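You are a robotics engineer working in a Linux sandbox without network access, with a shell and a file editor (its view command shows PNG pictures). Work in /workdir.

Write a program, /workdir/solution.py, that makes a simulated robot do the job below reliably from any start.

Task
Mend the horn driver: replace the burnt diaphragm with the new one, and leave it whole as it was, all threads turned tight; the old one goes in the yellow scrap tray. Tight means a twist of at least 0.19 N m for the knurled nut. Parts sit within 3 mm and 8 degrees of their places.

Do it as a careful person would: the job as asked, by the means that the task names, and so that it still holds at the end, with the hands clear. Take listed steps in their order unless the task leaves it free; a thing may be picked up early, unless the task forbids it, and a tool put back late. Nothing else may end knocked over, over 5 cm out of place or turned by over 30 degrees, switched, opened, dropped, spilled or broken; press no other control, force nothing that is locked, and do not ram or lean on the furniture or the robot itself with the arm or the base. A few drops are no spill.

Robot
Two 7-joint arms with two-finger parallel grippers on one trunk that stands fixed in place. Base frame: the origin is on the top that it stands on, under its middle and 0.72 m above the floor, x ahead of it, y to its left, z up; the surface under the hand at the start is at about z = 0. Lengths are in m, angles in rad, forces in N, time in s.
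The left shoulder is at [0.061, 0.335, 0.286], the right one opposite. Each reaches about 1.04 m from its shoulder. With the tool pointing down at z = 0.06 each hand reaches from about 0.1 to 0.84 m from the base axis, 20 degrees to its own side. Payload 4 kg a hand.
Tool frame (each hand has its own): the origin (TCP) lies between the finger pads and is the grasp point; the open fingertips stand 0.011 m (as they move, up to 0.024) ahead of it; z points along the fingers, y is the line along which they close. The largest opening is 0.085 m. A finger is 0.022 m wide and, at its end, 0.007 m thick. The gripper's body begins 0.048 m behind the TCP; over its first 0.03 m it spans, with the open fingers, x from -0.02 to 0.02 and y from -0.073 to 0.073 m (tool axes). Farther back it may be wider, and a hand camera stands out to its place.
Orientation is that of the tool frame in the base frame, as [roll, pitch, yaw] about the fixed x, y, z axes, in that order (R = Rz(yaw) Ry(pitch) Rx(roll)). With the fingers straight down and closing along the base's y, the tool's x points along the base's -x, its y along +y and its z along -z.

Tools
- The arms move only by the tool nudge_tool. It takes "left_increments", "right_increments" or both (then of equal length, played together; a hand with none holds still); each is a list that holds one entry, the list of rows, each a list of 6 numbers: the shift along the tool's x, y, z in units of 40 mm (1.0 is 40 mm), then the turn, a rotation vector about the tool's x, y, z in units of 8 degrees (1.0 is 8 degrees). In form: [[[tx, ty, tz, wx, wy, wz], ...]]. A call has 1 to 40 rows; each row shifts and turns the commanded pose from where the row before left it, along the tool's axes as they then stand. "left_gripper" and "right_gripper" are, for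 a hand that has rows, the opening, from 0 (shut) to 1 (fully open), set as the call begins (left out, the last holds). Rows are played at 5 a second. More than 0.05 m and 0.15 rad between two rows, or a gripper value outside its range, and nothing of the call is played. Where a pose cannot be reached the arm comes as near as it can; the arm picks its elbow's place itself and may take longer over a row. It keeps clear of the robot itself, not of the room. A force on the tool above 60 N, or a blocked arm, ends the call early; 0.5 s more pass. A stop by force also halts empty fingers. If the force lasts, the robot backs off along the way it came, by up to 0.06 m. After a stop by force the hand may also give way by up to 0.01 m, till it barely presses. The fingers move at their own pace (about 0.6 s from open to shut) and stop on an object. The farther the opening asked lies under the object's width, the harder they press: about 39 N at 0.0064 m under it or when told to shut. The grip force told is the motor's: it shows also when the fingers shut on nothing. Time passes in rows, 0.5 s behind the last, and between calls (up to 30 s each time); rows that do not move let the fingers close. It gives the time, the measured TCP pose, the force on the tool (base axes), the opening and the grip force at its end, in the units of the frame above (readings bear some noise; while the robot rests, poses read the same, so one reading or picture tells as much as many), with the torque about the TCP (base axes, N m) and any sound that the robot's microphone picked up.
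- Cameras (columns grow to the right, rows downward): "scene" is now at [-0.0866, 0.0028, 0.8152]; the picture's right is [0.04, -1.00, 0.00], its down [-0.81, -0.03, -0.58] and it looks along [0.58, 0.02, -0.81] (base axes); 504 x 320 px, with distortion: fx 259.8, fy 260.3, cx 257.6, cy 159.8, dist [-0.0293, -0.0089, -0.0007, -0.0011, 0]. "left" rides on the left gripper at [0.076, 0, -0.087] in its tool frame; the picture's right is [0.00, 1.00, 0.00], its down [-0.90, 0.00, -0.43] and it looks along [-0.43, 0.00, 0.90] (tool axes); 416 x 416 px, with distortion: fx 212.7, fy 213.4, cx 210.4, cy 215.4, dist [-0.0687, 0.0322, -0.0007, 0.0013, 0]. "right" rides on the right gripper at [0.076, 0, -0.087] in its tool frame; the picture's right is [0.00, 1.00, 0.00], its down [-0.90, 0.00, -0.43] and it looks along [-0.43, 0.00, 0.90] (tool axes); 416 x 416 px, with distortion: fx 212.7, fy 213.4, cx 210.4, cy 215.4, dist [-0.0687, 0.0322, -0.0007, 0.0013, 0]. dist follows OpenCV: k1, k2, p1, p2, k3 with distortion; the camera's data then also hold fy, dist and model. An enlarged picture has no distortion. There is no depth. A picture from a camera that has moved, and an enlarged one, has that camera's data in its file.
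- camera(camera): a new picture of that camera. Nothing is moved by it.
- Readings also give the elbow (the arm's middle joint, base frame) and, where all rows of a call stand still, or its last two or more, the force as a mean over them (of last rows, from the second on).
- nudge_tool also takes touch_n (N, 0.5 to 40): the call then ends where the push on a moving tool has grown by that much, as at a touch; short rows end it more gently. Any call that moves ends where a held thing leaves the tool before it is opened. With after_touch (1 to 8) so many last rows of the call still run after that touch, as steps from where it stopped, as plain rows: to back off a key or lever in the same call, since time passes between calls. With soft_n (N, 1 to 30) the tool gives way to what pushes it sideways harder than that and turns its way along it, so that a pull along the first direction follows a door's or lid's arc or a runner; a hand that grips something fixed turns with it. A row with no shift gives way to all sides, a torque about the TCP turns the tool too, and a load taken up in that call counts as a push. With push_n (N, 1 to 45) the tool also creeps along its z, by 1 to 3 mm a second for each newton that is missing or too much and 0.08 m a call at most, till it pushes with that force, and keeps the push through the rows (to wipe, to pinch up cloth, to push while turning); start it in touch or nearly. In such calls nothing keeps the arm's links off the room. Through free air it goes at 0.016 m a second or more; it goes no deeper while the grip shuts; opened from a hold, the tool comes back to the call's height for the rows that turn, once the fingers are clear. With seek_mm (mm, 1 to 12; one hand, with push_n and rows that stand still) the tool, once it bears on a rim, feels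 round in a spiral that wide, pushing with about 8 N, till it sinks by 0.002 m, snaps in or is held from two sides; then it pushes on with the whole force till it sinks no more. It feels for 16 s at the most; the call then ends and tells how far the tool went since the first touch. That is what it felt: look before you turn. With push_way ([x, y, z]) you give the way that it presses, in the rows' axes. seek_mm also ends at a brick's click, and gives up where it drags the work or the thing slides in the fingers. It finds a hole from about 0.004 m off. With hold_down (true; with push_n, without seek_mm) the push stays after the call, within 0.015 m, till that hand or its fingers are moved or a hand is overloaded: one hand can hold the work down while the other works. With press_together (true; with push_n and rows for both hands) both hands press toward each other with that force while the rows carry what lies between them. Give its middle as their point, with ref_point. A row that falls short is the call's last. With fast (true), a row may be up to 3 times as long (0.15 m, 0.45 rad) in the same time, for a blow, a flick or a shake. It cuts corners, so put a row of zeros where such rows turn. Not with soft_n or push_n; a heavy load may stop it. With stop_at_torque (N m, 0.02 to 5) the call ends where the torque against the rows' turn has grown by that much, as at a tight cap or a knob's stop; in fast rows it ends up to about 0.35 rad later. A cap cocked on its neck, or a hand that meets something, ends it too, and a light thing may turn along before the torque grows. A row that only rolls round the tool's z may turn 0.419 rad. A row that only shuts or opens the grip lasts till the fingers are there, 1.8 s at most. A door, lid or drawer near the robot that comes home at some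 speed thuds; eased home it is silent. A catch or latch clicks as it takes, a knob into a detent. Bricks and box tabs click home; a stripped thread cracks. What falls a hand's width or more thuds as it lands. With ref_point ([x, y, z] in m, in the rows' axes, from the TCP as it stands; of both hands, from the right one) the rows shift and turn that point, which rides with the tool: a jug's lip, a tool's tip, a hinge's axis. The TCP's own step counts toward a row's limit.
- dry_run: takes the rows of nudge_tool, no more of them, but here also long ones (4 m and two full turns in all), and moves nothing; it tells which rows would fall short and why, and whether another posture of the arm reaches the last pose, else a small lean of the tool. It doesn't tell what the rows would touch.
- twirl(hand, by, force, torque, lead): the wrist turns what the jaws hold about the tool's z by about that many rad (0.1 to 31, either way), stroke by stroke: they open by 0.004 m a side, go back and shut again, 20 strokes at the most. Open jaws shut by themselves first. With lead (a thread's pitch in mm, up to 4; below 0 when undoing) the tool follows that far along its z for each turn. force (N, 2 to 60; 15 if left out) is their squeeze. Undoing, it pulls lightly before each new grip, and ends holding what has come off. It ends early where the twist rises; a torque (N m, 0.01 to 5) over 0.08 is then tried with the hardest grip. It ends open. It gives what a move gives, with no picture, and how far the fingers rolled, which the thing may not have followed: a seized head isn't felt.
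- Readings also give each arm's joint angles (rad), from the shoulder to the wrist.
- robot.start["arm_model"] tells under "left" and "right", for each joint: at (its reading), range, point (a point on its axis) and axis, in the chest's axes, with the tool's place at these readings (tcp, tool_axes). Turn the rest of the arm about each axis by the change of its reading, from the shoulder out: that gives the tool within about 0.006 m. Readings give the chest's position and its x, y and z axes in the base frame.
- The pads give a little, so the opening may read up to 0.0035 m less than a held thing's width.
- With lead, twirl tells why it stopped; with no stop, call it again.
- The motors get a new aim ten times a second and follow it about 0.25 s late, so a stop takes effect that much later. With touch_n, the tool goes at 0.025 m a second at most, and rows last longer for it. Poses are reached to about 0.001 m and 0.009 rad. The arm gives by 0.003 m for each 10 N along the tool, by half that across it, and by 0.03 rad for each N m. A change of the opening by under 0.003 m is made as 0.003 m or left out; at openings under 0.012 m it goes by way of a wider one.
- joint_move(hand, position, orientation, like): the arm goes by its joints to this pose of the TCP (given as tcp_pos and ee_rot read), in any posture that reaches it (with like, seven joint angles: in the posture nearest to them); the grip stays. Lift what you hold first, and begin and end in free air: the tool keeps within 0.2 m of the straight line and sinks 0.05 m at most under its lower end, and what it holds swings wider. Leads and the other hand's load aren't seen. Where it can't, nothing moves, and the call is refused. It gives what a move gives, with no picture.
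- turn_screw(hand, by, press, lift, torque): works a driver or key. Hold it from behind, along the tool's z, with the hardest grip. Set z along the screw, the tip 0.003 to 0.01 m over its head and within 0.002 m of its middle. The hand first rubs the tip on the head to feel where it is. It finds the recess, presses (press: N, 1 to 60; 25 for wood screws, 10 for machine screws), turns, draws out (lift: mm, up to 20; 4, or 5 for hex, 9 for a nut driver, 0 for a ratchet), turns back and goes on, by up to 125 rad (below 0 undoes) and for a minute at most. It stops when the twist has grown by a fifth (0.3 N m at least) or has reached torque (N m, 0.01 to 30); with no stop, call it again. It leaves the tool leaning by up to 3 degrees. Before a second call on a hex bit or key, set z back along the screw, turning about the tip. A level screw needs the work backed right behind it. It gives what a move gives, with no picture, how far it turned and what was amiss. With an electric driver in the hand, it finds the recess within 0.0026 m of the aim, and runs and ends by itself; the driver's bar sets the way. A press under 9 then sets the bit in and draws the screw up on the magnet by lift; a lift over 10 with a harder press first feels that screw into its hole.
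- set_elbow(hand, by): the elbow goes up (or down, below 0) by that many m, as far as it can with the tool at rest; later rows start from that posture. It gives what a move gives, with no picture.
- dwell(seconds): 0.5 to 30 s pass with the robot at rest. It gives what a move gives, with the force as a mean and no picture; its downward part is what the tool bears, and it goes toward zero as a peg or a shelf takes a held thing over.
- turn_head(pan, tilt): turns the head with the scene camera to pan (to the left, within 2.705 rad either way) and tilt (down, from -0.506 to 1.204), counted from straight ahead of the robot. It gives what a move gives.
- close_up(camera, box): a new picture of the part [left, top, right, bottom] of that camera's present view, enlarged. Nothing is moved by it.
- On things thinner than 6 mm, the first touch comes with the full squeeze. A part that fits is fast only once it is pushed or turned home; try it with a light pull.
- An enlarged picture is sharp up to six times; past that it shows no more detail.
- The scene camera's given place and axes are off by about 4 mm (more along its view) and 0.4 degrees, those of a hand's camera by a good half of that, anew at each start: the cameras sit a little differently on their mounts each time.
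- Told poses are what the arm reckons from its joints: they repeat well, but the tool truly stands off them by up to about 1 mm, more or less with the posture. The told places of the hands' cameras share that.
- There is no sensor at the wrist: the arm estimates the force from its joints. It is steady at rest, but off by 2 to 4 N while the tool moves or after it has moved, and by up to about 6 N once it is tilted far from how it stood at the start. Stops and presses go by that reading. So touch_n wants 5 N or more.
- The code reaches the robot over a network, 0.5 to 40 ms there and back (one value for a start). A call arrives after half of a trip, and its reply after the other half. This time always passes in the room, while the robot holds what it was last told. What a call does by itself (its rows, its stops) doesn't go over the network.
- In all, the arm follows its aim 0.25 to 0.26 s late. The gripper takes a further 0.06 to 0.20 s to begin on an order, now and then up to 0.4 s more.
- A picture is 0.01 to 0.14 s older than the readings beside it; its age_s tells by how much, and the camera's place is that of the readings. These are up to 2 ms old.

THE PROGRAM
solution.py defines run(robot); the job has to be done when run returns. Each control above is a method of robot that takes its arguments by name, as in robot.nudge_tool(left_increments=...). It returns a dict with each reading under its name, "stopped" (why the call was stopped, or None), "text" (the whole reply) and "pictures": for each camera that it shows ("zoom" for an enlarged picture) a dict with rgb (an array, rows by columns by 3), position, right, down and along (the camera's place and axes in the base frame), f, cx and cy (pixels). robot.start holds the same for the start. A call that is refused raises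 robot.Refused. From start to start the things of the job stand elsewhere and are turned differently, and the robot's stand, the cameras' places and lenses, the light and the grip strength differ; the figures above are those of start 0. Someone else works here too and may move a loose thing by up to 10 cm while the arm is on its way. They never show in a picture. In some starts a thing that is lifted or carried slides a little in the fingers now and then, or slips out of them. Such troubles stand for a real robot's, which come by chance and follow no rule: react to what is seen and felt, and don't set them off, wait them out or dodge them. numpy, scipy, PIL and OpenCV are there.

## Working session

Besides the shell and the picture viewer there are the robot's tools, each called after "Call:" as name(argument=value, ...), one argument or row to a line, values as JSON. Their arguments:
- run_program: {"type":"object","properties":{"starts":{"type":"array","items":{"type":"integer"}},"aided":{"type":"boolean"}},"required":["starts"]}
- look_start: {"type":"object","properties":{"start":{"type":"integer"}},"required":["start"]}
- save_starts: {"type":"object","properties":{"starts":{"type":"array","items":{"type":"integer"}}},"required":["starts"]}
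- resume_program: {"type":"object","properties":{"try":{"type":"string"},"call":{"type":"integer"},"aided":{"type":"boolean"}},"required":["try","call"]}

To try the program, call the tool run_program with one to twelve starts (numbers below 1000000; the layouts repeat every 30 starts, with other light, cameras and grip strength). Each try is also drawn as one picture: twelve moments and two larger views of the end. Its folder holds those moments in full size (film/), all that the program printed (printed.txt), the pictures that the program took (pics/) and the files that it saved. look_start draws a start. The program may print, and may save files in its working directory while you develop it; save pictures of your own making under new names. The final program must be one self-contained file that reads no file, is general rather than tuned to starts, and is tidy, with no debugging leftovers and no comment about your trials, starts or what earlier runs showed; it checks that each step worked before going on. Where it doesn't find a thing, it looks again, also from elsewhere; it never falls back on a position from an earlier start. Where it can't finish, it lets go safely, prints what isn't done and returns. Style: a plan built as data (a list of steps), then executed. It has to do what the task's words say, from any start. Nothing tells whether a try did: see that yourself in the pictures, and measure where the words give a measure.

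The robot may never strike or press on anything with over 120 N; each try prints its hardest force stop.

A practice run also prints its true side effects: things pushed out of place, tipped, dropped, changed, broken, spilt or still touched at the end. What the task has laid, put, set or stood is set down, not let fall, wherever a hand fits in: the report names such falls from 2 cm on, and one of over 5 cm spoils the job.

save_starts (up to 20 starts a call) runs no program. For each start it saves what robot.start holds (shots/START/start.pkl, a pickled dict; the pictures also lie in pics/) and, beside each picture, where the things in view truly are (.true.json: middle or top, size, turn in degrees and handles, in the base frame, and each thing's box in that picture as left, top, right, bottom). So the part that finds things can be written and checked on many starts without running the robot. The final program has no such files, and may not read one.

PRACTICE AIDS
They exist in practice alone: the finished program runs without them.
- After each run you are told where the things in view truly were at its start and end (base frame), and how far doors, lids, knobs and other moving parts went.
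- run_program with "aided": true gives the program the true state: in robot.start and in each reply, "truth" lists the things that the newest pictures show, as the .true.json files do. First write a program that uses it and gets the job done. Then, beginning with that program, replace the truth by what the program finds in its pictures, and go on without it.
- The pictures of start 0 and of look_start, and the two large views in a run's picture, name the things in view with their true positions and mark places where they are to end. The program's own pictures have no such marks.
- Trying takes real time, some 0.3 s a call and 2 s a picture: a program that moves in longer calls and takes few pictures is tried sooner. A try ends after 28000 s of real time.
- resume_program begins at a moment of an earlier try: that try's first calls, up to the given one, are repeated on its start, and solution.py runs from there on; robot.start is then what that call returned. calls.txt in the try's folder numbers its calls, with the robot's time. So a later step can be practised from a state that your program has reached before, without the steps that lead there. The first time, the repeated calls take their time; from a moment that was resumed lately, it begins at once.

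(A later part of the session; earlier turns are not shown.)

```bash
cd /workdir; ls runs/025_start8417 runs/025_start8417/pics | head -80; cat runs/025_start8417/printed.txt; wc -l dev/p1.py dev/p2.py
```

```text
runs/025_start8417:
calls.txt
film
film.png
pics
printed.txt
solution.py

runs/025_start8417/pics:
000_left.json
000_left.png
000_right.json
000_right.png
000_scene.json
000_scene.png
003_scene.json
003_scene.png
004_zoom.json
004_zoom.png
005_zoom.json
005_zoom.png
006_zoom.json
006_zoom.png
007_zoom.json
007_zoom.png
008_zoom.json
008_zoom.png
009_zoom.json
009_zoom.png
010_zoom.json
010_zoom.png
011_zoom.json
011_zoom.png
012_zoom.json
012_zoom.png
015_right.json
015_right.png
018_right.json
018_right.png
019_zoom.json
019_zoom.png
022_right.json
022_right.png
024_right.json
024_right.png
025_zoom.json
025_zoom.png
028_zoom.json
028_zoom.png
030_zoom.json
030_zoom.png
033_zoom.json
033_zoom.png
035_zoom.json
035_zoom.png
039_zoom.json
039_zoom.png
041_zoom.json
041_zoom.png
044_zoom.json
044_zoom.png
046_zoom.json
046_zoom.png
050_zoom.json
050_zoom.png
052_zoom.json
052_zoom.png
055_zoom.json
055_zoom.png
057_zoom.json
057_zoom.png
061_zoom.json
061_zoom.png
063_zoom.json
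063_zoom.png
066_zoom.json
066_zoom.png
068_zoom.json
068_zoom.png
072_zoom.json
calibrate: the nuts can't be made out from close by
calibrate: the nuts can't be made out from close by
calibrate: the nuts can't be made out from close by
calibrate: the nuts can't be made out from close by
calibrate: the nuts can't be made out from close by
calibrate: the nuts can't be made out from close by
calibrate: the nuts can't be made out from close by
calibrate: the nuts can't be made out from close by
Not done: calibrate; lay_aside near nut; lay_aside far nut; lay_aside cover; lay_aside spacer; scrap burnt diaphragm; put_on new diaphragm; put_on spacer; put_on cover; screw_on far nut; screw_on near nut; tighten far nut; tighten near nut; withdraw
  625 dev/p1.py
  672 dev/p2.py
 1297 total
```

```bash
cd /workdir; cat dev/p1.py
```

```text
"""Mend the horn driver: take it apart, scrap the burnt diaphragm, rebuild it with the new one.

One hand does the work. Its camera is calibrated on the driver's nuts; after that each part is
measured where it lies, again in the fingers, and once more where it has been put.
Lengths are in metres. A part's frame lies in the middle of its top face, with x along its length.
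"""
from itertools import chain, product

import cv2
import numpy as np
from scipy.ndimage import gaussian_filter1d
from scipy.spatial.transform import Rotation

MM = 1e-3
UP = np.array([0.0, 0.0, 1.0])

# The driver's dimensions. Heights count from the top of the tightened nuts.
STUD_OFFSET = 43 * MM
STUD_TIP = -1 * MM
MAGNET_TOP = -38 * MM
MAT = -78 * MM
BOARD_THICKNESS = 12 * MM
BOARD_MARGIN = 7 * MM
MAGNET_RADIUS = 61 * MM
TRAY_DEPTH = 20 * MM
PITCH = 1 * MM
THREAD_LENGTH = 6 * MM

# Heights of the TCP, counted in the same way.
OVERVIEW = 0.24
CARRY = 0.045
INSPECT = 0.028

SHOULDER = np.array([0.061, 0.335])
EASY_REACH = (0.33, 0.6)    # from the shoulder to the wrist; nearer, the elbow swings far out
WRIST = (0, 0, -0.33)       # in the tool's frame
FULL_GAP = 85 * MM
SQUEEZE = 8 * MM            # how far under a part's width the fingers are told to close
RELEASE = 5 * MM            # how far over its width they open to let it go
NUT_GRIP = 11 * MM          # how far down a nut's side the fingertips reach
HALF_STROKE = 0.59          # rad; any farther and a finger meets the cover's boss
STROKE_RISE = PITCH * HALF_STROKE / np.pi
TIP_LEAN = 0.63             # rad; twice this carries a nut over its edge
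FULL_TWIST = 0.28           # N m; a nut is tight from 0.19 on
ATTEMPTS = 8
FAIR_FIT = 0.55             # share of a contour on edges that will do if the colour is right too
SURE_FIT = 0.72             # share that will do whatever the colour

# How far a fit may stray from its guess: shift along, then turn about, x, y and z.
FREE = (0.02, 0.02, 0.01, 0.2, 0.2, 0.3)
LEVEL = (0.02, 0.02, 0.01, 1e-6, 1e-6, 0.3)


class Trouble(Exception):
    """A step did not work out; it may be tried again."""


# ---------------------------------------------------------------- geometry

def turn(vector):
    return Rotation.from_rotvec(vector).as_matrix()


def turn_vector(matrix):
    return Rotation.from_matrix(matrix).as_rotvec()


def wrap(angle):
    return (angle + np.pi) % (2 * np.pi) - np.pi


class Pose:
    """A frame: its origin, and its axes as the columns of a matrix."""

    def __init__(self, at, axes=np.eye(3)):
        self.at, self.axes = np.array(at, float), np.array(axes, float)

    def __call__(self, points):
        return np.asarray(points) @ self.axes.T + self.at

    def __matmul__(self, other):
        return Pose(self(other.at), self.axes @ other.axes)

    def inverse(self):
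        return Pose(-self.at @ self.axes, self.axes.T)

    def nudged(self, change):
        return Pose(self.at + change[:3], turn(change[3:6]) @ self.axes)

    def change_to(self, other):
        return np.r_[other.at - self.at, turn_vector(other.axes @ self.axes.T)]

    def raised(self, by):
        return Pose(self.at + UP * by, self.axes)

    def at_height(self, z):
        return self.raised(z - self.at[2])

    def spun(self, angle):
        return Pose(self.at, turn(UP * angle) @ self.axes)

    def spun_about(self, other, angle):
        return Pose(other.at + turn(UP * angle) @ (self.at - other.at), self.spun(angle).axes)

    def levelled(self):
        return Pose(self.at).spun(self.yaw)

    def apart(self, other):
        return np.linalg.norm((other.at - self.at)[:2])

    def is_among(self, others):
        return any(self.apart(other) < 8 * MM for other in others)

    @property
    def yaw(self):
        return np.arctan2(self.axes[1, 0], self.axes[0, 0])

    @property
    def tilt(self):
        return np.arccos(min(1.0, abs(self.axes[2, 2])))


def pointing_down(height, along=0.0):
    """The tool over a frame's origin, fingers towards it, camera on the side of its x."""
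    return Pose((along, 0, height), np.diag([1.0, -1.0, -1.0]))


# ---------------------------------------------------------------- shapes
# A contour has one row for each point: its place, then the direction that leads off the face.

def ring(radius, at=(0, 0, 0), count=32, hole=False):
    angle = np.arange(count) * 2 * np.pi / count
    way = np.column_stack([np.cos(angle), np.sin(angle), np.zeros(count)])
    return np.hstack([way * radius + at, -way if hole else way])


def polygon(corners, z=0.0):
    rows = []
    for a, b in zip(corners, np.roll(corners, -1, 0)):
        length = np.linalg.norm(b - a)
        count = max(1, round(length / (2 * MM)))
        way = np.array([b[1] - a[1], a[0] - b[0], 0]) / length
        rows += [np.r_[a + (b - a) * (i + 0.5) / count, z, way] for i in range(count)]
    return np.array(rows)


def oblong(half_x, half_y, at=(0, 0, 0)):
    corners = np.array([[1, 1], [-1, 1], [-1, -1], [1, -1]]) * [half_x, half_y]
    return polygon(corners + at[:2], at[2])


def drum(radius, start, end):
    """The two rims of a cylinder along x, as plain points."""
    return np.vstack([ring(radius, (0, 0, x))[:, 2::-1] for x in (start, end)])


def at_studs(contour):
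    return np.vstack([contour + [side * STUD_OFFSET, 0, 0, 0, 0, 0] for side in (-1, 1)])


def flange():
    quarter = MM * np.array([(55.6, 0), (55.3, 4.6), (53.6, 8.9), (49.6, 12.9), (41.6, 17.05),
                             (31.3, 20.95), (22.2, 23.7), (14.1, 25.25), (7.3, 25.7), (0, 25.8)])
    half = np.vstack([quarter, (quarter * [-1, 1])[-2:0:-1]])
    return polygon(np.vstack([half, -half]))


def outside(contour, pose, points):
    """How far points lie outside a convex contour at a pose, seen from above; below 0 inside."""
    contour = contour[::1 + len(contour) // 40]
    rim, ways = pose(contour[:, :3])[:, :2], (contour[:, 3:] @ pose.axes.T)[:, :2]
    return (np.asarray(points)[..., :2] @ ways.T - np.sum(rim * ways, 1)).max(-1)


class Shape:
    """A kind of part: its rim, the other edges of its face, its thickness and its colour.

    The colour is a range of log(red / green) and a range of log(green / blue).
    """

    def __init__(self, rim, details, thickness, red, yellow, is_round=False):
        self.rim, self.contour = rim, np.vstack([rim, *details])
        self.thickness, self.is_round = thickness, is_round
        self.colour = np.array([red, yellow])
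        self.radius = np.linalg.norm(rim[:, :2], axis=1).max()
        self.width = np.ptp(rim[:, 1])
        self.spins = np.linspace(0, 2 * np.pi, 12 if is_round else 2, endpoint=False)

    def band(self, offset):
        return self.rim[:, :3] + self.rim[:, 3:] * offset

    def tint(self, rgb):
        """How well colours agree with this shape's, from 0 to 1."""
        ratios = -np.diff(np.log(rgb + 4.0), axis=-1)
        beyond = np.maximum(self.colour[:, 0] - ratios, ratios - self.colour[:, 1]).max(-1)
        return np.clip(1 - beyond / 0.12, 0, 1)


HOLES = at_studs(ring(3.55 * MM, hole=True))
BORE = ring(3.33 * MM, hole=True)
NUT_RIM = ring(12.95 * MM, count=48)
STUD_ENDS = at_studs(ring(2.03 * MM, (0, 0, STUD_TIP)))
STUD_ROW = oblong(STUD_OFFSET + 3 * MM, 3 * MM)
MAGNET = ring(MAGNET_RADIUS)
BOSS = ring(23 * MM)
UNSEEN_THING = oblong(20 * MM, 20 * MM)
GRILLE = [oblong(14 * MM, 1 * MM, (0, y * MM, 5 * MM)) for y in (-8, 0, 8)]

BRASS = ((-0.1, 0.7), (0.45, 2.5))
NUT = Shape(NUT_RIM, [BORE], 14 * MM, *BRASS, is_round=True)
UPTURNED_NUT = Shape(NUT_RIM - [0, 0, 4.5 * MM, 0, 0, 0], [ring(7.7 * MM), BORE], 14 * MM, *BRASS, is_round=True)
ROLLED_NUT = Shape(oblong(7 * MM, NUT.radius, (2.25 * MM, 0, 0)), [], NUT.width, *BRASS)   # collar towards x
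COVER = Shape(flange(), [HOLES], 8 * MM, (-0.05, 0.32), (0.05, 0.8))
SPACER = Shape(flange(), [HOLES, ring(19.1 * MM, hole=True)], 8 * MM, (0.7, 2.5), (-0.3, 0.45))
BURNT = Shape(flange(), [HOLES], 8 * MM, (0.38, 1.0), (-0.1, 0.55))
NEW = Shape(flange(), [HOLES], 8 * MM, (-1.2, 0.0), (-1.2, -0.2))
TRAY = Shape(oblong(74.5 * MM, 47 * MM), [], 24 * MM, (0.0, 0.5), (0.7, 3.0))
DRIVER = Shape(at_studs(NUT_RIM), [at_studs(BORE), ring(20 * MM, (0, 0, 4 * MM)), *GRILLE],
               -MAT, *BRASS)


# ---------------------------------------------------------------- vision

class View:
    """A picture with its camera. The mount is the camera's shift and turn from its told place."""

    def __init__(self, picture, mount):
        self.rgb = np.asarray(picture["rgb"], np.float32)
        axes = np.column_stack([picture[key] for key in ("right", "down", "along")])
        self.told = Pose(picture["position"], turn(turn_vector(axes)))
        self.focal = np.array([picture["f"], picture.get("fy", picture["f"])])
        self.middle = np.array([picture["cx"], picture["cy"]])
        self.size = np.array(self.rgb.shape[1::-1])
        self.dist = picture.get("dist")
        self.remount(mount)

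    def remount(self, mount):
        self.pose = self.told @ Pose(mount[:3], turn(mount[3:]))

    def project(self, points):
        local = (np.asarray(points) - self.pose.at) @ self.pose.axes
        flat = local[..., :2] / np.maximum(local[..., 2:], MM)
        if self.dist is not None:
            k1, k2, p1, p2, k3 = self.dist
            x, y = np.moveaxis(np.clip(flat, -1.3, 1.3), -1, 0)
            r2 = x * x + y * y
            radial = 1 + r2 * (k1 + r2 * (k2 + r2 * k3))
            flat = np.stack([x * radial + 2 * p1 * x * y + p2 * (r2 + 2 * x * x),
                             y * radial + 2 * p2 * x * y + p1 * (r2 + 2 * y * y)], -1)
        return flat * self.focal + self.middle

    def shows(self, pixels):
        return np.all((pixels >= 1) & (pixels <= self.size - 2), axis=-1)

    def colours(self, pixels):
        return cv2.remap(self.rgb, np.float32(pixels), None, cv2.INTER_LINEAR,
                         borderMode=cv2.BORDER_REPLICATE)

    def flattened(self, frame, half, cell):
        """The picture redrawn on a frame's plane: colours, what is in view, and the grid."""
        count = int(half / cell)
        x, y = np.meshgrid(*[np.arange(-count, count + 1) * cell] * 2)
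        grid = np.dstack([x, y, np.zeros_like(x)])
        pixels = self.project(frame(grid))
        return self.colours(pixels), self.shows(pixels), grid


class Edges:
    """For each point of a contour, the first clear edge met on the way out from the face."""

    def __init__(self, view, pose, contour, reach):
        points, ways = pose(contour[:, :3]), contour[:, 3:] @ pose.axes.T
        pixels = view.project(points)
        along = view.project(points + np.cross(pose.axes[:, 2], ways) * MM) - pixels
        along /= np.linalg.norm(along, axis=1, keepdims=True) + 1e-9
        normal = along[:, ::-1] * [1, -1]
        outward = np.sum((view.project(points + ways * MM) - pixels) * normal, 1)
        normal *= np.sign(outward)[:, None]
        self.scale = float(np.median(np.abs(outward))) / MM
        self.span = float(np.clip(reach * self.scale, 2.0, 80.0))

        steps = np.arange(-self.span - 2, self.span + 2.01, 0.5)
        line = pixels[:, None] + normal[:, None] * steps[None, :, None]
        profile = np.mean([view.colours(line + along[:, None] * side)
                           for side in (-1.5, -0.5, 0.5, 1.5)], axis=0)
        slope = 2 * np.linalg.norm(gaussian_filter1d(profile, 1.6, axis=1, order=1), axis=2)
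        inner = slope[:, 1:-1] * (np.abs(steps[1:-1]) <= self.span)
        peaks = (inner >= slope[:, :-2]) & (inner > slope[:, 2:])
        peaks &= inner > np.maximum(0.3 * inner.max(1, keepdims=True), 4.0)
        first = peaks.argmax(1) + 1
        a, b, c = (slope[np.arange(len(first)), first + k] for k in (-1, 0, 1))
        offset = steps[first] + 0.25 * (a - c) / np.minimum(a - 2 * b + c, -1e-6)

        shown = view.shows(pixels)
        found = peaks.any(1) & shown
        self.view, self.shown = view, shown.sum()
        self.points, self.normal = contour[found, :3], normal[found]
        self.pixels = (pixels + normal * offset[:, None])[found]

    def misses(self, pose):
        return np.sum((self.view.project(pose(self.points)) - self.pixels) * self.normal, 1)


def solve(misses, start, spread, width):
    """Least squares that discounts misses over the width and keeps the unknowns near zero."""
    x, spread = np.array(start, float), np.asarray(spread)
    for _ in range(4):
        now = misses(x)
        slopes = np.column_stack([(misses(x + 1e-5 * way) - now) / 1e-5 for way in np.eye(len(x))])
        weight = 1 / (1 + (now / width) ** 2) ** 2
        normal = slopes.T @ (slopes * weight[:, None]) + np.diag(spread ** -2.0)
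        x -= np.linalg.solve(normal, slopes.T @ (weight * now) + x / spread ** 2)
    return x


def fit(view, contour, guess, spread, reaches=(5, 3, 2, 1, 0.6, 0.35)):
    """Draw a contour onto a picture's edges, looking ever fewer mm around it.

    Gives the pose and the share of the contour that lies on edges.
    """
    change = np.zeros(6)
    for reach in reaches:
        edges = Edges(view, guess.nudged(change), contour, reach * MM)
        change = solve(lambda x: edges.misses(guess.nudged(x)), change, spread, 0.6 * edges.span)
    pose = guess.nudged(change)
    hits = np.sum(np.abs(edges.misses(pose)) < max(0.9, 0.3 * MM * edges.scale))
    return pose, hits / max(edges.shown, 0.7 * len(contour))


def disc(size):
    return cv2.getStructuringElement(cv2.MORPH_ELLIPSE, (size, size))


def edge_field(rgb):
    """Edge directions as doubled angles, of length near 1 where the edge is clear."""
    smooth = cv2.GaussianBlur(rgb, (0, 0), 0.8)
    gy, gx = np.gradient(smooth, axis=(0, 1))
    xx, yy, xy = (cv2.GaussianBlur(product.sum(2), (0, 0), 1.0)
                  for product in (gx * gx, gy * gy, gx * gy))
    return np.dstack([xx - yy, 2 * xy]) / (xx + yy + 30.0)[..., None]


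def candidates(view, shape, frame, radius, swing=np.pi / 2, count=2):
    """The likeliest poses of a shape on a frame's plane, within a radius of its origin."""
    cell = 1.5 * MM
    margin = int((shape.radius + 6 * MM) / cell) + 1
    rgb, shown, grid = view.flattened(frame, radius + (margin + 1) * cell, cell)
    field = np.float32(np.dstack([edge_field(rgb), shape.tint(rgb)]) * shown[..., None])
    sight = frame.inverse()(view.pose.at)
    points = shape.contour[:, :3] - shape.contour[:, 2:3] * sight / sight[2]
    ways = np.arctan2(shape.contour[:, 4], shape.contour[:, 3])
    angles = [0.0] if shape.is_round else np.linspace(-swing, swing, 2 * int(swing / 0.085) + 1)
    scores = []
    for angle in angles:
        template = np.zeros((2 * margin + 1, 2 * margin + 1, 3), np.float32)
        for where, layer, value in ((points, 0, 0.65 * np.cos(2 * (ways + angle))),
                                    (points, 1, 0.65 * np.sin(2 * (ways + angle))),
                                    (shape.band(-4 * MM), 2, 0.35), (shape.band(5 * MM), 2, -0.2)):
            x, y, _ = np.rint(where @ turn(UP * angle).T / cell).clip(-margin, margin).astype(int).T + margin
            np.add.at(template[..., layer], (y, x), value / len(where))
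        scores.append(cv2.matchTemplate(field, template, cv2.TM_CCORR))
    best, which = np.max(scores, 0), np.argmax(scores, 0)
    poses = []
    for _ in range(count):
        _, score, _, (x, y) = cv2.minMaxLoc(best)
        if score > 0.2:
            poses.append(frame @ Pose(grid[y + margin, x + margin]).spun(angles[which[y, x]]))
        cv2.circle(best, (x, y), 12, 0.0, -1)
    return poses


def measure(view, shape, guess, radius, swing=np.pi / 2, spread=FREE, by_colour=False):
    """The pose of a shape that lies near the guess, level or leaning; None if it isn't there."""
    leans = [(0, 0, 0)]
    if spread is FREE:
        leans += [(0, 0.4, 0), (0, -0.4, 0), (0.4, 0, 0), (-0.4, 0, 0)]
    starts = (start for lean in leans
              for start in candidates(view, shape, guess @ Pose((0, 0, 0), turn(lean)), radius, swing))
    best, best_share = None, FAIR_FIT
    for start in chain(starts, [guess]):
        pose, share = fit(view, shape.contour, start, spread)
        face = view.colours(view.project(pose(shape.band(-4 * MM)))[None])
        coloured = shape.tint(face).mean() > 0.4
        if share > SURE_FIT and (coloured or not by_colour):
            return pose
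        if share > best_share and coloured:
            best, best_share = pose, share
    return best


def measure_rolled_nut(view, floor, radius):
    """The pose of a nut on its side on a frame's plane, and how well it covers the brassy patch there."""
    cell, margin, frame = 0.5 * MM, 42, floor.raised(NUT.radius)
    rgb, shown, grid = view.flattened(frame, radius + (margin + 1) * cell, cell)
    warmth = np.log((rgb[..., 0] + 4) / (rgb[..., 2] + 4))
    brass = cv2.morphologyEx(np.float32(shown & (warmth > np.median(warmth) + 0.4)), cv2.MORPH_CLOSE, disc(15))
    window = np.ones((2 * margin + 1, 2 * margin + 1), np.float32)
    around = cv2.matchTemplate(brass, window, cv2.TM_CCORR)
    sight = frame.inverse()(view.pose.at)
    options = []
    for angle in np.arange(0, 2 * np.pi, 0.07):
        figure = np.zeros_like(window)
        for part in (drum(NUT.radius, -4.75 * MM, 4.75 * MM), drum(7.7 * MM, 0, 9.25 * MM)):
            points = part @ turn(UP * angle).T
            cells = (points - points[:, 2:] * sight / sight[2])[:, :2] / cell + margin
            cv2.fillConvexPoly(figure, cv2.convexHull(np.int32(np.rint(cells))), 1.0)
        shared = cv2.matchTemplate(brass, figure, cv2.TM_CCORR)
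        _, share, _, (x, y) = cv2.minMaxLoc(shared / (figure.sum() + around - shared))
        options.append((frame @ Pose(grid[y + margin, x + margin]).spun(angle).raised(NUT.radius), share))
    return max(options, key=lambda option: option[1])


def measure_loose_nut(view, guess, radius, floor):
    """The pose of a nut and its shape as it lies: upright, upturned or on its side. No pose if unseen."""
    pose, share = measure_rolled_nut(view, floor, radius)
    options = [(min(share, 0.76), pose, ROLLED_NUT) if share > 0.68 else (0.0, None, NUT)]
    for shape in (NUT, UPTURNED_NUT):
        pose = measure(view, shape, guess, radius)
        if pose:
            options.append((fit(view, shape.contour, pose, FREE, (0.35,))[1], pose, shape))
    return max(options, key=lambda option: option[0])[1:]


def measure_studs(view, guess):
    """The driver's pose from the ends of its studs, which may have crept some mm; None if unseen."""
    best, best_share = None, 0.66
    for x, y, swing in sorted(product(range(-3, 4), repeat=3), key=np.linalg.norm):
        start = guess.nudged(np.array([x, y, 0, 0, 0, swing / STUD_OFFSET]) * MM)
        pose, share = fit(view, STUD_ENDS, start, (MM, MM, 0.05 * MM, 1e-6, 1e-6, 0.02), (0.9, 0.6, 0.35))
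        if share > best_share:
            best, best_share = pose.at_height(guess.at[2]), share
        if share > 0.9:
            break
    return best


def outlines(mask):
    return cv2.findContours(mask, cv2.RETR_EXTERNAL, cv2.CHAIN_APPROX_SIMPLE)[0]


def measure_tray(view, frame):
    """The tray's pose on the plane of its rim, from its yellow patch; None if it isn't seen."""
    rgb, shown, grid = view.flattened(frame, 0.33, MM)
    yellow = np.log((rgb[..., 1] + 4) / (rgb[..., 2] + 4)) * shown
    for least in (0.65, 0.8, 0.5, 1.0):
        patch = cv2.morphologyEx(np.uint8(yellow > least), cv2.MORPH_CLOSE, np.ones((5, 5), np.uint8))
        patch = cv2.drawContours(patch, outlines(patch), -1, 1, cv2.FILLED)
        for outline in outlines(cv2.morphologyEx(patch, cv2.MORPH_OPEN, disc(37))):
            x, y = outline[:, 0].T
            middle, sides, angle = cv2.minAreaRect(np.float32(grid[y, x, :2]))
            excess = np.array([max(sides), min(sides)]) - np.ptp(TRAY.rim[:, :2], axis=0)
            if np.all((excess > -5 * MM) & (excess < 15 * MM)):
                pose = frame @ Pose((*middle, 0)).spun(np.radians(angle + 90 * (sides[0] < sides[1])))
                seen_walls = excess * np.clip(pose.inverse()(view.pose.at)[:2] / 0.12, -1, 1)
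                return pose @ Pose((*(-seen_walls / 2), 0))
    return None


def measure_mat(view, frame):
    """The outline of the even patch around the magnet, in the frame of the magnet's foot."""
    rgb, shown, grid = view.flattened(frame, 0.23, 2 * MM)
    shade = cv2.GaussianBlur(np.log(rgb + 10.0), (0, 0), 1.0)
    slope = np.hypot(*np.gradient(shade, axis=(0, 1))).max(2)
    distance = np.linalg.norm(grid, axis=2) - MAGNET_RADIUS
    collar = (distance > 12 * MM) & (distance < 90 * MM) & (np.abs(grid[..., 1]) < 80 * MM) & shown
    off = shade - np.median(shade[collar], axis=0)
    bare = (shown & (slope < 0.035) & (distance > 12 * MM)
            & (np.ptp(off, axis=2) < 0.22) & (np.abs(off.mean(2)) < 0.6))
    bare = cv2.morphologyEx(np.uint8(bare), cv2.MORPH_OPEN, np.ones((5, 5), np.uint8))
    labels = cv2.connectedComponents(bare, connectivity=4)[1]
    near = np.flatnonzero(np.bincount(labels[collar]) > 0.04 * collar.sum())
    points = grid[np.isin(labels, near[near > 0])]
    if len(points) < 5000:
        raise Trouble("no bare mat is seen around the driver")
    low, high = points.min(0), points.max(0)
    return oblong(*(high - low)[:2] / 2, (low + high) / 2)


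class Eye:
    """One of the robot's cameras, on the head or on a hand."""

    def __init__(self, robot, name, hand=None):
        self.robot, self.name, self.hand = robot, name, hand
        self.mount = np.zeros(6)
        self.finder = self.whole()
        self.offset = hand.pose.inverse() @ self.finder.told if hand else None

    def whole(self):
        return View(self.robot.camera(camera=self.name)["pictures"][self.name], self.mount)

    def close_up(self, frame, radius):
        """An enlarged picture of a disc around a frame's origin."""
        finder = self.finder
        if self.hand:
            finder.told = self.hand.pose @ self.offset
            finder.remount(self.mount)
        pixels = np.clip(finder.project(frame(ring(radius)[:, :3])), 0, finder.size)
        low, high = pixels.min(0), pixels.max(0)
        half = finder.size / 2 * np.clip(np.max((high - low) / finder.size), 1 / 6, 0.95)
        middle = np.clip((low + high) / 2, half, finder.size - half)
        box = [int(round(value)) for value in np.r_[middle - half, middle + half]]
        return View(self.robot.close_up(camera=self.name, box=box)["pictures"]["zoom"], self.mount)


# ---------------------------------------------------------------- motion

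def fingertips(gap):
    """How far the fingertips stand ahead of the TCP at an opening."""
    return MM * np.interp(gap / MM, (0, 26, 40, 52, 64, 85), (24.2, 24, 22.6, 20.5, 17.9, 11))


def gripper_outline(width):
    """Points on the outside of the fingers, their links and the body, opened for a part of that width."""
    back = np.array([0, 15, 30, 40, 53, 70, 85, 100, 115, 130])
    half_x = MM * np.interp(back, (0, 30, 53, 85, 100, 130), (11, 13, 20, 22, 38, 42))
    half_y = MM * np.interp(back, (0, 30, 53, 85, 130), (12, 19, 38, 47, 30)) + width / 2
    return np.vstack([np.column_stack([x * half_x, y * half_y, fingertips(width) - back * MM])
                      for x in (-1, 0, 1) for y in (-1, -0.4, 0.4, 1)])


def leaning_on_nut(lean):
    """The tool with its fingertips low at the sides of a nut that lies on a frame's origin."""
    return Pose((0, 0, 8 * MM), turn((0, lean, 0))) @ pointing_down(fingertips(NUT.width))


class Hand:
    """One arm. Rows count from the commanded pose, which the aim keeps track of."""

    def __init__(self, robot, side):
        self.robot, self.side = robot, side
        self.sign = 1 if side == "left" else -1
        self.shoulder = SHOULDER * [1, self.sign]
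        self.read(robot.start)
        self.aim = self.pose

    def read(self, reply):
        def reading(name):
            return np.array(reply[f"{self.side}_{name}"], float)
        axes = Rotation.from_euler("xyz", reading("ee_rot")).as_matrix()
        self.pose = Pose(reading("tcp_pos"), axes)
        self.gap = float(reading("finger_gap"))
        self.elbow = reading("elbow")
        self.wrist = -self.sign * reading("joint angles")[6]
        self.stopped = reply.get("stopped") or ""

    def bearing(self, pose):
        x, y = pose.at[:2] - self.shoulder
        return np.arctan2(y, x)

    def strain(self, points):
        """How far points lie outside the ring that the arm reaches with ease."""
        distance = np.linalg.norm(points[..., :2] - self.shoulder, axis=-1)
        return np.abs(distance - np.clip(distance, *EASY_REACH))

    def wrist_at(self, pose):
        """About where the last joint stands at a pose; it can't pass half a turn."""
        return wrap(pose.yaw - self.bearing(pose))

    def tuck(self):
        """Bring the elbow back up if it has swung out to the side, where it may meet the room."""
        bearing = self.bearing(self.pose @ Pose(WRIST))
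        if self.sign * (self.elbow[:2] - self.shoulder) @ [-np.sin(bearing), np.cos(bearing)] > 0.09:
            self.read(self.robot.set_elbow(hand=self.side, by=0.15))

    def play(self, rows, gap=None, **stops):
        """Play rows of metres and radians. Tells whether all of them ran."""
        units = np.repeat([40 * MM, np.radians(8)], 3)
        for first in range(0, len(rows), 40):
            order = {f"{self.side}_increments": [np.round(rows[first:first + 40] / units, 6).tolist()]}
            if gap is not None:
                order[f"{self.side}_gripper"] = min(1.0, float(gap / FULL_GAP))
            self.read(self.robot.nudge_tool(**order, **stops))
            if self.stopped:
                return False
        return True

    def move(self, *targets, gap=None, pace=35 * MM, rate=0.14, rest=0, trust=0.35, **stops):
        """Set the fingers, then go straight from target to target. Tells whether it got there.

        The trust is how far the aim is drawn to the measured pose afterwards; 0 suits contact.
        """
        rows = [] if gap is None else [np.zeros(6)]
        here = self.aim
        wrist = self.wrist + wrap(self.wrist_at(here) - self.wrist)
        for target in targets:
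            start = here
            spin = self.wrist_at(target) + self.bearing(target) - wrist - self.bearing(start)
            if abs(wrap(spin)) < 0.2 and abs(wrist) > 2.8 and abs(self.wrist_at(target)) > 2.8:
                spin = wrap(spin)
            wrist += spin - self.bearing(target) + self.bearing(start)
            change = start.spun(spin).change_to(target)
            count = int(np.ceil(max(np.linalg.norm(change[:3]) / pace,
                                    (abs(spin) + np.linalg.norm(change[3:])) / rate, 1)))
            for share in np.arange(1, count + 1) / count:
                there = start.spun(spin * share).nudged(change * share)
                step, here = here.inverse() @ there, there
                rows.append(np.r_[step.at, turn_vector(step.axes)])
        if rate > 0.15:
            stops["fast"] = True
        arrived = self.play(np.array(rows + [np.zeros(6)] * rest), gap, **stops)
        slip = here.change_to(self.pose)
        astray = np.linalg.norm(slip[:3]) > 5 * MM or np.linalg.norm(slip[3:]) > 0.08
        self.aim = here.nudged(slip * trust) if arrived and not (astray and trust) else self.pose
        return arrived and not astray

    def grip(self, gap):
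        self.play(np.zeros((1, 6)), gap)

    def settle_at(self, target, tolerance=0.4 * MM):
        """Go to a pose in free air and trim until the tool stands there closely."""
        for _ in range(5):
            self.move(target, pace=10 * MM, trust=0.6)
            off = self.pose.change_to(target)
            if np.hypot(*off[:2]) + 0.5 * STUD_OFFSET * abs(off[5]) < tolerance:
                break

    def feel(self, target, force=7.0, pace=4 * MM):
        """Go towards a pose until something is touched. Gives the distance that was left."""
        way = target.at - self.aim.at
        way /= np.linalg.norm(way) + 1e-9
        arrived = self.move(target, pace=pace, trust=0.0, touch_n=force)
        left = float((target.at - self.pose.at) @ way)
        if not arrived:
            self.aim = Pose(target.at - way * left, target.axes)
        return left
```

```bash
cd /workdir; sed -n 1,340p dev/p2.py
```

```text
# ---------------------------------------------------------------- the job

SHAPES = {"near nut": NUT, "far nut": NUT, "cover": COVER, "spacer": SPACER,
          "burnt diaphragm": BURNT, "new diaphragm": NEW, "scrap tray": TRAY}

# Where each part belongs, in the driver's frame.
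SEATS = {"near nut": (-STUD_OFFSET, 0, 0), "far nut": (STUD_OFFSET, 0, 0),
         "cover": (0, 0, -14 * MM), "spacer": (0, 0, -22 * MM),
         "burnt diaphragm": (0, 0, -30 * MM), "new diaphragm": (0, 0, -30 * MM)}

# The opening at which the fingertips hold a plate loosely by what is in its middle.
CAGES = {"cover": 52 * MM, "spacer": 8 * MM, "burnt diaphragm": 34 * MM, "new diaphragm": 34 * MM}

# Where to look at the board from: a shift along the driver's x, and a turn of the hand.
OUTLOOKS = [(0.0, 1.57), (-0.08, 0.0), (0.08, -1.57), (-0.1, -0.8), (0.08, 0.0), (-0.08, -1.57), (0.04, 0.8)]


class Job:
    """What is known about the work, and the steps of the plan."""

    def __init__(self, robot):
        self.robot = robot
        self.hand = self.eye = None
        self.driver = None      # frame between the tops of the tightened nuts
        self.mat = None         # its outline in that frame
        self.shapes = {**SHAPES}  # how each part looks as it now lies
        self.places = {}        # where each part was last seen
        self.blocked = []       # outlines and poses of spots where something was in the way
        self.held = None        # name of the part in the fingers
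        self.hold = None        # its pose in the tool's frame

    def seat(self, name):
        return self.driver @ Pose(SEATS[name])

    def level(self, height):
        return self.driver.at[2] + height

    # ------------------------------------------------------------ getting about

    def travel(self, target, gap=None, rest=0):
        """Go to a pose over the top of the work: up, across, down."""
        self.hand.tuck()
        aim, height = self.hand.aim, self.level(CARRY)
        way = [end.levelled() @ pointing_down(height - end.at[2])
               for end in (aim, target) if end.at[2] < height - MM]
        if aim.apart(target) < 6 * MM and np.linalg.norm(aim.change_to(target)[3:]) < 0.15:
            way = []
        if not self.hand.move(*way, target, gap=gap, rate=0.14 if self.held else 0.26, rest=rest):
            if self.held:
                self.check_grip()
            raise Trouble("the hand did not get where it was sent")

    def floor_under(self, pose):
        """A level frame under a pose, on the board or on the table beside it."""
        beside = outside(self.mat, self.driver, pose.at) > BOARD_MARGIN
        return pose.levelled().at_height(self.level(MAT - BOARD_THICKNESS * beside))

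    def room(self, name, points):
        """How far each set of points keeps from everything but the named part and what it lies on."""
        things = [(self.shapes[other].rim, place) for other, place in self.places.items() if other != name]
        things += [(MAGNET, self.driver.raised(MAGNET_TOP)), (STUD_ROW, self.driver)]
        if self.is_on_driver("cover") and name != "cover":
            things.append((BOSS, self.driver.raised(5 * MM)))
        rooms = [np.maximum(outside(rim, place, points), points[..., 2] - place.at[2])
                 for rim, place in things + self.blocked]
        beside_board = outside(self.mat, self.driver, points) - BOARD_MARGIN
        rooms.append(np.where(points[..., 2] < self.level(MAT - 7 * MM), beside_board, np.inf))
        return np.min(rooms, axis=(0, -1))

    def hand_outline(self, name):
        """Points on the outside of the hand, opened for a part, and of its camera."""
        camera = self.eye.offset.at + [(x * MM, y * MM, 15 * MM) for x, y in ((0, 0), (20, -20), (20, 20))]
        return np.vstack([gripper_outline(self.shapes[name].width), camera])

    def handiest(self, name, tools):
        """Of several tool poses at a part, one with room, an easy wrist and the camera over the mat."""
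        outline = self.hand_outline(name)

        def cost(tool):
            wrist = abs(self.hand.wrist_at(tool))
            overhang = outside(self.mat, self.driver, (tool @ self.eye.offset).at)
            squeeze = 10 * MM - self.room(name, tool(outline))
            return 0.1 * wrist + np.maximum([wrist - 2.65, overhang, squeeze], 0) @ [6, 25, 300]
        return min(tools, key=cost)

    def overview(self, shift, spin):
        """A picture of the whole board from high above."""
        above = self.driver @ pointing_down(OVERVIEW, shift)
        self.travel(above.spun(-spin * np.sign(self.hand.wrist_at(self.driver))), gap=FULL_GAP, rest=1)
        return self.eye.whole()

    # ------------------------------------------------------------ finding things

    def see(self, name, guess, radius, swing=np.pi / 2, by_colour=False):
        """Measure a part near a guess, from where the hand is. Of a loose nut, note how it lies."""
        view = self.eye.close_up(guess, self.shapes[name].radius + radius)
        if SHAPES[name] is NUT and not self.held:
            pose, self.shapes[name] = measure_loose_nut(view, guess.levelled(), radius, self.floor_under(guess))
            return pose
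        return measure(view, self.shapes[name], guess, radius, swing, FREE, by_colour)

    def is_another(self, name, pose):
        """Whether what looks like a part is another one. A nut's distance is judged poorly."""
        sight = pose.at - (self.hand.pose @ self.eye.offset).at
        sight /= np.linalg.norm(sight)
        return any(np.linalg.norm(np.cross(place.at - pose.at, sight)) < 8 * MM
                   and (SHAPES[other] is SHAPES[name] or abs((place.at - pose.at) @ sight) < 5 * MM)
                   for other, place in self.places.items() if other not in (name, "scrap tray"))

    def sightings(self, view, name):
        """The places in an overview where a close-up bears out that a part lies there."""
        shape = SHAPES[name]
        if shape is TRAY:
            yield from filter(None, [measure_tray(view, self.driver.raised(MAT + TRAY.thickness))])
            return
        for floor, radius in ((MAT, 0.3), (MAT - BOARD_THICKNESS, 0.36), (MAT / 2, 0.1), (MAT / 6, 0.08)):
            for guess in candidates(view, shape, self.driver.raised(floor + shape.thickness), radius, count=6):
                pose = self.see(name, guess, 15 * MM, swing=0.35, by_colour=True)
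                if (pose and self.level(MAT - 20 * MM) < pose.at[2] < self.level(30 * MM) and pose.tilt < 0.8
                        and not self.is_another(name, pose)):
                    yield pose

    def search(self, name, ruled_out=()):
        """Look for a part from one place after another.

        Away from the board it has to be seen twice at the same spot, which a picture of it won't be.
        """
        earlier = []
        for shift, spin in OUTLOOKS:
            doubtful = []
            for pose in self.sightings(self.overview(shift, spin), name):
                credible = outside(self.mat, self.driver, pose.at) < 50 * MM or pose.is_among(earlier)
                if credible and not pose.is_among(ruled_out):
                    self.places[name] = pose
                    return pose
                doubtful.append(pose)
            earlier += doubtful
        raise Trouble(f"the {name} is nowhere to be seen")

    def locate(self, name):
        """Measure a loose part from close by; search for it if it isn't where it was."""
        found = []
        for _ in range(6):
            guess = self.places[name]
            grasp = self.grasp_for(name, guess.levelled())
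            self.travel((grasp @ Pose((-25 * MM, 0, 0))).raised(70 * MM), gap=FULL_GAP, rest=1)
            pose = self.see(name, guess, 18 * MM)
            if pose is None or self.is_another(name, pose):
                found.append(self.search(name, ruled_out=found))
                continue
            self.places[name] = pose
            if pose.is_among([guess]):
                return pose
        raise Trouble(f"the {name} can't be made out from close by")

    def find_driver(self):
        """The driver's rough pose, by the head's camera."""
        height = BOARD_THICKNESS - MAT
        for pan in (0.0, 0.7, -0.7):
            self.robot.turn_head(pan=pan, tilt=0.95)
            self.robot.dwell(seconds=0.5)
            head = Eye(self.robot, "scene")
            for distance in (0.3, 0.6):
                patch = Pose((0, 0, height)).spun(pan) @ Pose((distance, 0, 0))
                for guess in candidates(head.close_up(patch, 0.25), DRIVER, patch, 0.2, count=6):
                    pose = measure(head.close_up(guess, 0.08), DRIVER, guess, 15 * MM, 0.35, LEVEL)
                    if pose:
                        return pose.at_height(height)
        raise Trouble("the horn driver is nowhere to be seen")

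    def look_at_stack(self, name):
        """From the pose for fitting a plate: measure the studs anew, and the plate on them."""
        self.travel(self.driver @ pointing_down(INSPECT), gap=FULL_GAP, rest=2)
        view = self.eye.close_up(self.driver.raised(-14 * MM), 62 * MM)
        self.driver = measure_studs(view, self.driver) or self.driver
        pose = measure(view, SHAPES[name], self.seat(name), 8 * MM, swing=0.0)
        return pose if pose and self.is_on_studs(name, pose) else None

    def height_of(self, name, pose):
        """How high a part stands over its seat."""
        return pose.at[2] - self.seat(name).at[2]

    def is_on_studs(self, name, pose):
        underside = pose.at[2] - self.shapes[name].thickness
        return (pose.apart(self.seat(name)) < 3 * MM and self.height_of(name, pose) > -4 * MM
                and underside < self.level(STUD_TIP - 2 * MM))

    def is_seated(self, name, pose):
        return bool(pose and pose.tilt < 0.06 and abs(self.height_of(name, pose)) < 2.5 * MM)

    def check_seat(self, name):
        if not self.is_seated(name, self.look_at_stack(name)):
            raise Trouble(f"the {name} isn't down on its seat")

    def is_upright(self, name):
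        return self.shapes[name] is SHAPES[name]

    def is_on_driver(self, name):
        return self.places[name].apart(self.driver) < MAGNET_RADIUS

    def lies_flat(self, name):
        """Whether a part is seen to lie flat beside the driver."""
        pose = self.locate(name)
        return pose.tilt < 0.1 and pose.at[2] - self.shapes[name].thickness < self.level(MAT + 6 * MM)

    def lies_in_tray(self, name):
        pose, tray = self.locate(name), self.search("scrap tray")
        return pose.tilt < 0.1 and outside(TRAY.rim, tray, pose.at) < -20 * MM

    # ------------------------------------------------------------ taking and putting

    def grasp_for(self, name, pose):
        """The tool's pose for taking a part across its width."""
        shape = self.shapes[name]
        lean = np.cross(UP, pose.axes[:, 2])
        angle = 0.0 if pose.tilt < 0.05 else max(min(pose.tilt, 0.23), pose.tilt - 0.12)
        frame = pose.nudged(np.r_[0, 0, 0, lean / (np.linalg.norm(lean) + 1e-9) * (angle - pose.tilt)])
        on_plate = self.is_on_studs(name, pose) and name in ("cover", "spacer")
        depth = NUT_GRIP if shape.is_round else shape.thickness - 1.5 * MM * on_plate
        down = pointing_down(fingertips(shape.width) - depth)
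        grasp = self.handiest(name, [frame @ down.spun(spin) for spin in shape.spins])
        floor = pose(shape.band(0) - UP * shape.thickness)[:, 2].min()
        return grasp @ Pose((0, 0, min(0.0, grasp(gripper_outline(shape.width))[:, 2].min() - floor)))

    def close_on(self, name, pose):
        """Shut the fingers on a part that is at a pose."""
        self.hand.grip(self.shapes[name].width - SQUEEZE)
        self.held, self.hold = name, self.hand.pose.inverse() @ pose
        self.hold.at[1] = 0.0
        self.check_grip()

    def has_grip(self):
        """Whether the part is still held. A stop halts the fingers, so they are shut again after one."""
        width = self.shapes[self.held].width
        if self.hand.stopped:
            self.hand.grip(width - SQUEEZE)
        return abs(self.hand.gap - width) < 3.5 * MM

    def check_grip(self):
        if not self.has_grip():
            raise Trouble(f"the {self.held} is not in the fingers")

    def measure_hold(self):
        """Measure how the held part sits in the fingers. Tells whether it was made out."""
        self.check_grip()
        for radius in (6 * MM, 25 * MM) if self.is_upright(self.held) else ():
            pose = self.see(self.held, self.hand.pose @ self.hold, radius, swing=0.3)
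            if pose:
                self.hold = self.hand.pose.inverse() @ pose
                return True
        return False

    def take(self, name, pose):
        """Grip a part that was just measured, and lift it clear."""
        shape = self.shapes[name]
        grasp = self.grasp_for(name, pose)
        on_mat = outside(self.mat, self.driver, pose.at) < BOARD_MARGIN
        self.travel(grasp @ Pose((0, 0, -32 * MM)), gap=shape.width + RELEASE * (1 + on_mat))
        if self.hand.feel(grasp) > max(4.5 * MM, 0.4 * shape.thickness):
            for side in () if on_mat else (-1, 1):
                beside = Pose((0, side * (self.hand.gap / 2 + 21 * MM), 20 * MM))
                self.blocked.append((UNSEEN_THING, grasp.levelled() @ beside))
            raise Trouble(f"the fingers met something on the way to the {name}")
        self.close_on(name, pose)
        clear = max(15 * MM, self.level(8 * MM) + shape.thickness - pose.at[2])
        on_studs = pose.apart(self.driver) < MAGNET_RADIUS
        self.hand.move(self.hand.aim.raised(clear), pace=(5 if on_studs else 15) * MM, rest=1)
        self.check_grip()

    def pick_up(self, name):
        """Take a loose part from where it lies, once the fingers have room beside it."""
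        pose = self.locate(name)
        if name in CAGES and pose.tilt < 0.1 and not self.is_on_driver(name):
            if self.room(name, self.grasp_for(name, pose)(self.hand_outline(name))) < MM:
                self.push_clear(name, pose)
                pose = self.locate(name)
        self.take(name, pose)

    def take_squarely(self, name):
        """Pick a loose part up; set it down and take it again if it is the wrong way up or hangs badly."""
        for _ in range(4):
            self.pick_up(name)
            if not self.is_upright(name):
                self.set_upright(name)
            elif self.measure_hold() and self.holds_squarely():
                return
            else:
                self.set_down(self.free_spot(name))
        raise Trouble(f"the {name} won't sit squarely in the fingers")

    def holds_squarely(self):
        shape = self.shapes[self.held]
        depth = fingertips(shape.width) - self.hold.at[2]
        return self.hold.tilt < 0.16 and abs(self.hold.at[0]) < 7 * MM and depth > 3 * MM

    def carrying(self, pose):
        """The tool's pose that brings the held part to a pose."""
        if self.shapes[self.held].is_round:
            return pose.spun(-self.hold.yaw) @ self.hold.inverse()
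        return pose.spun(np.pi * (self.hold.axes[0, 0] < 0)) @ self.hold.inverse()

    def let_go(self):
        self.places[self.held] = self.hand.pose @ self.hold
        self.hand.grip(self.shapes[self.held].width + RELEASE)
        self.held = None
        self.hand.move(self.hand.aim.raised(30 * MM), pace=15 * MM)

    def set_down(self, spot):
        """Carry the held part over a spot, lower it till it bears, and let go."""
        name, shape = self.held, self.shapes[self.held]
        self.measure_hold()
        tool = self.handiest(name, [self.carrying(spot).spun_about(spot, spin) for spin in shape.spins])
        spot = tool @ self.hold
        self.travel(tool.raised(30 * MM), rest=1)
        self.measure_hold()
        early = self.hand.feel((spot @ self.hold.inverse()).raised(-6 * MM), pace=3 * MM) - 6 * MM
        self.check_grip()
        if early > 5 * MM:
            self.blocked.append((shape.rim, spot.raised(early)))
            raise Trouble(f"something lies where the {name} was to go")
        self.let_go()

    def free_spot(self, name, tools=None):
        """A pose on the mat, within easy reach, with room for a part and for the hand at it.

        The tools are the hand's poses, counted from the mat under the part.
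        """
        shape = self.shapes[name]
        tools = tools or [pointing_down(fingertips(shape.width))]
        body = np.vstack([shape.band(0)[::6], shape.band(0)[::6] * [1, 0, 1]]) + UP * shape.thickness
        points = np.vstack([body] + [tool(self.hand_outline(name)) for tool in tools])
        wrists = np.array([tool(WRIST) for tool in tools])
        low, high = self.mat.min(0), self.mat.max(0)
        grid = self.driver([(x, y, MAT) for x in np.arange(low[0], high[0], 10 * MM)
                            for y in np.arange(low[1], high[1], 10 * MM)])
        options = []
        for angle in np.arange(8) * np.pi / 4:
            axes = self.driver.spun(angle).axes
```

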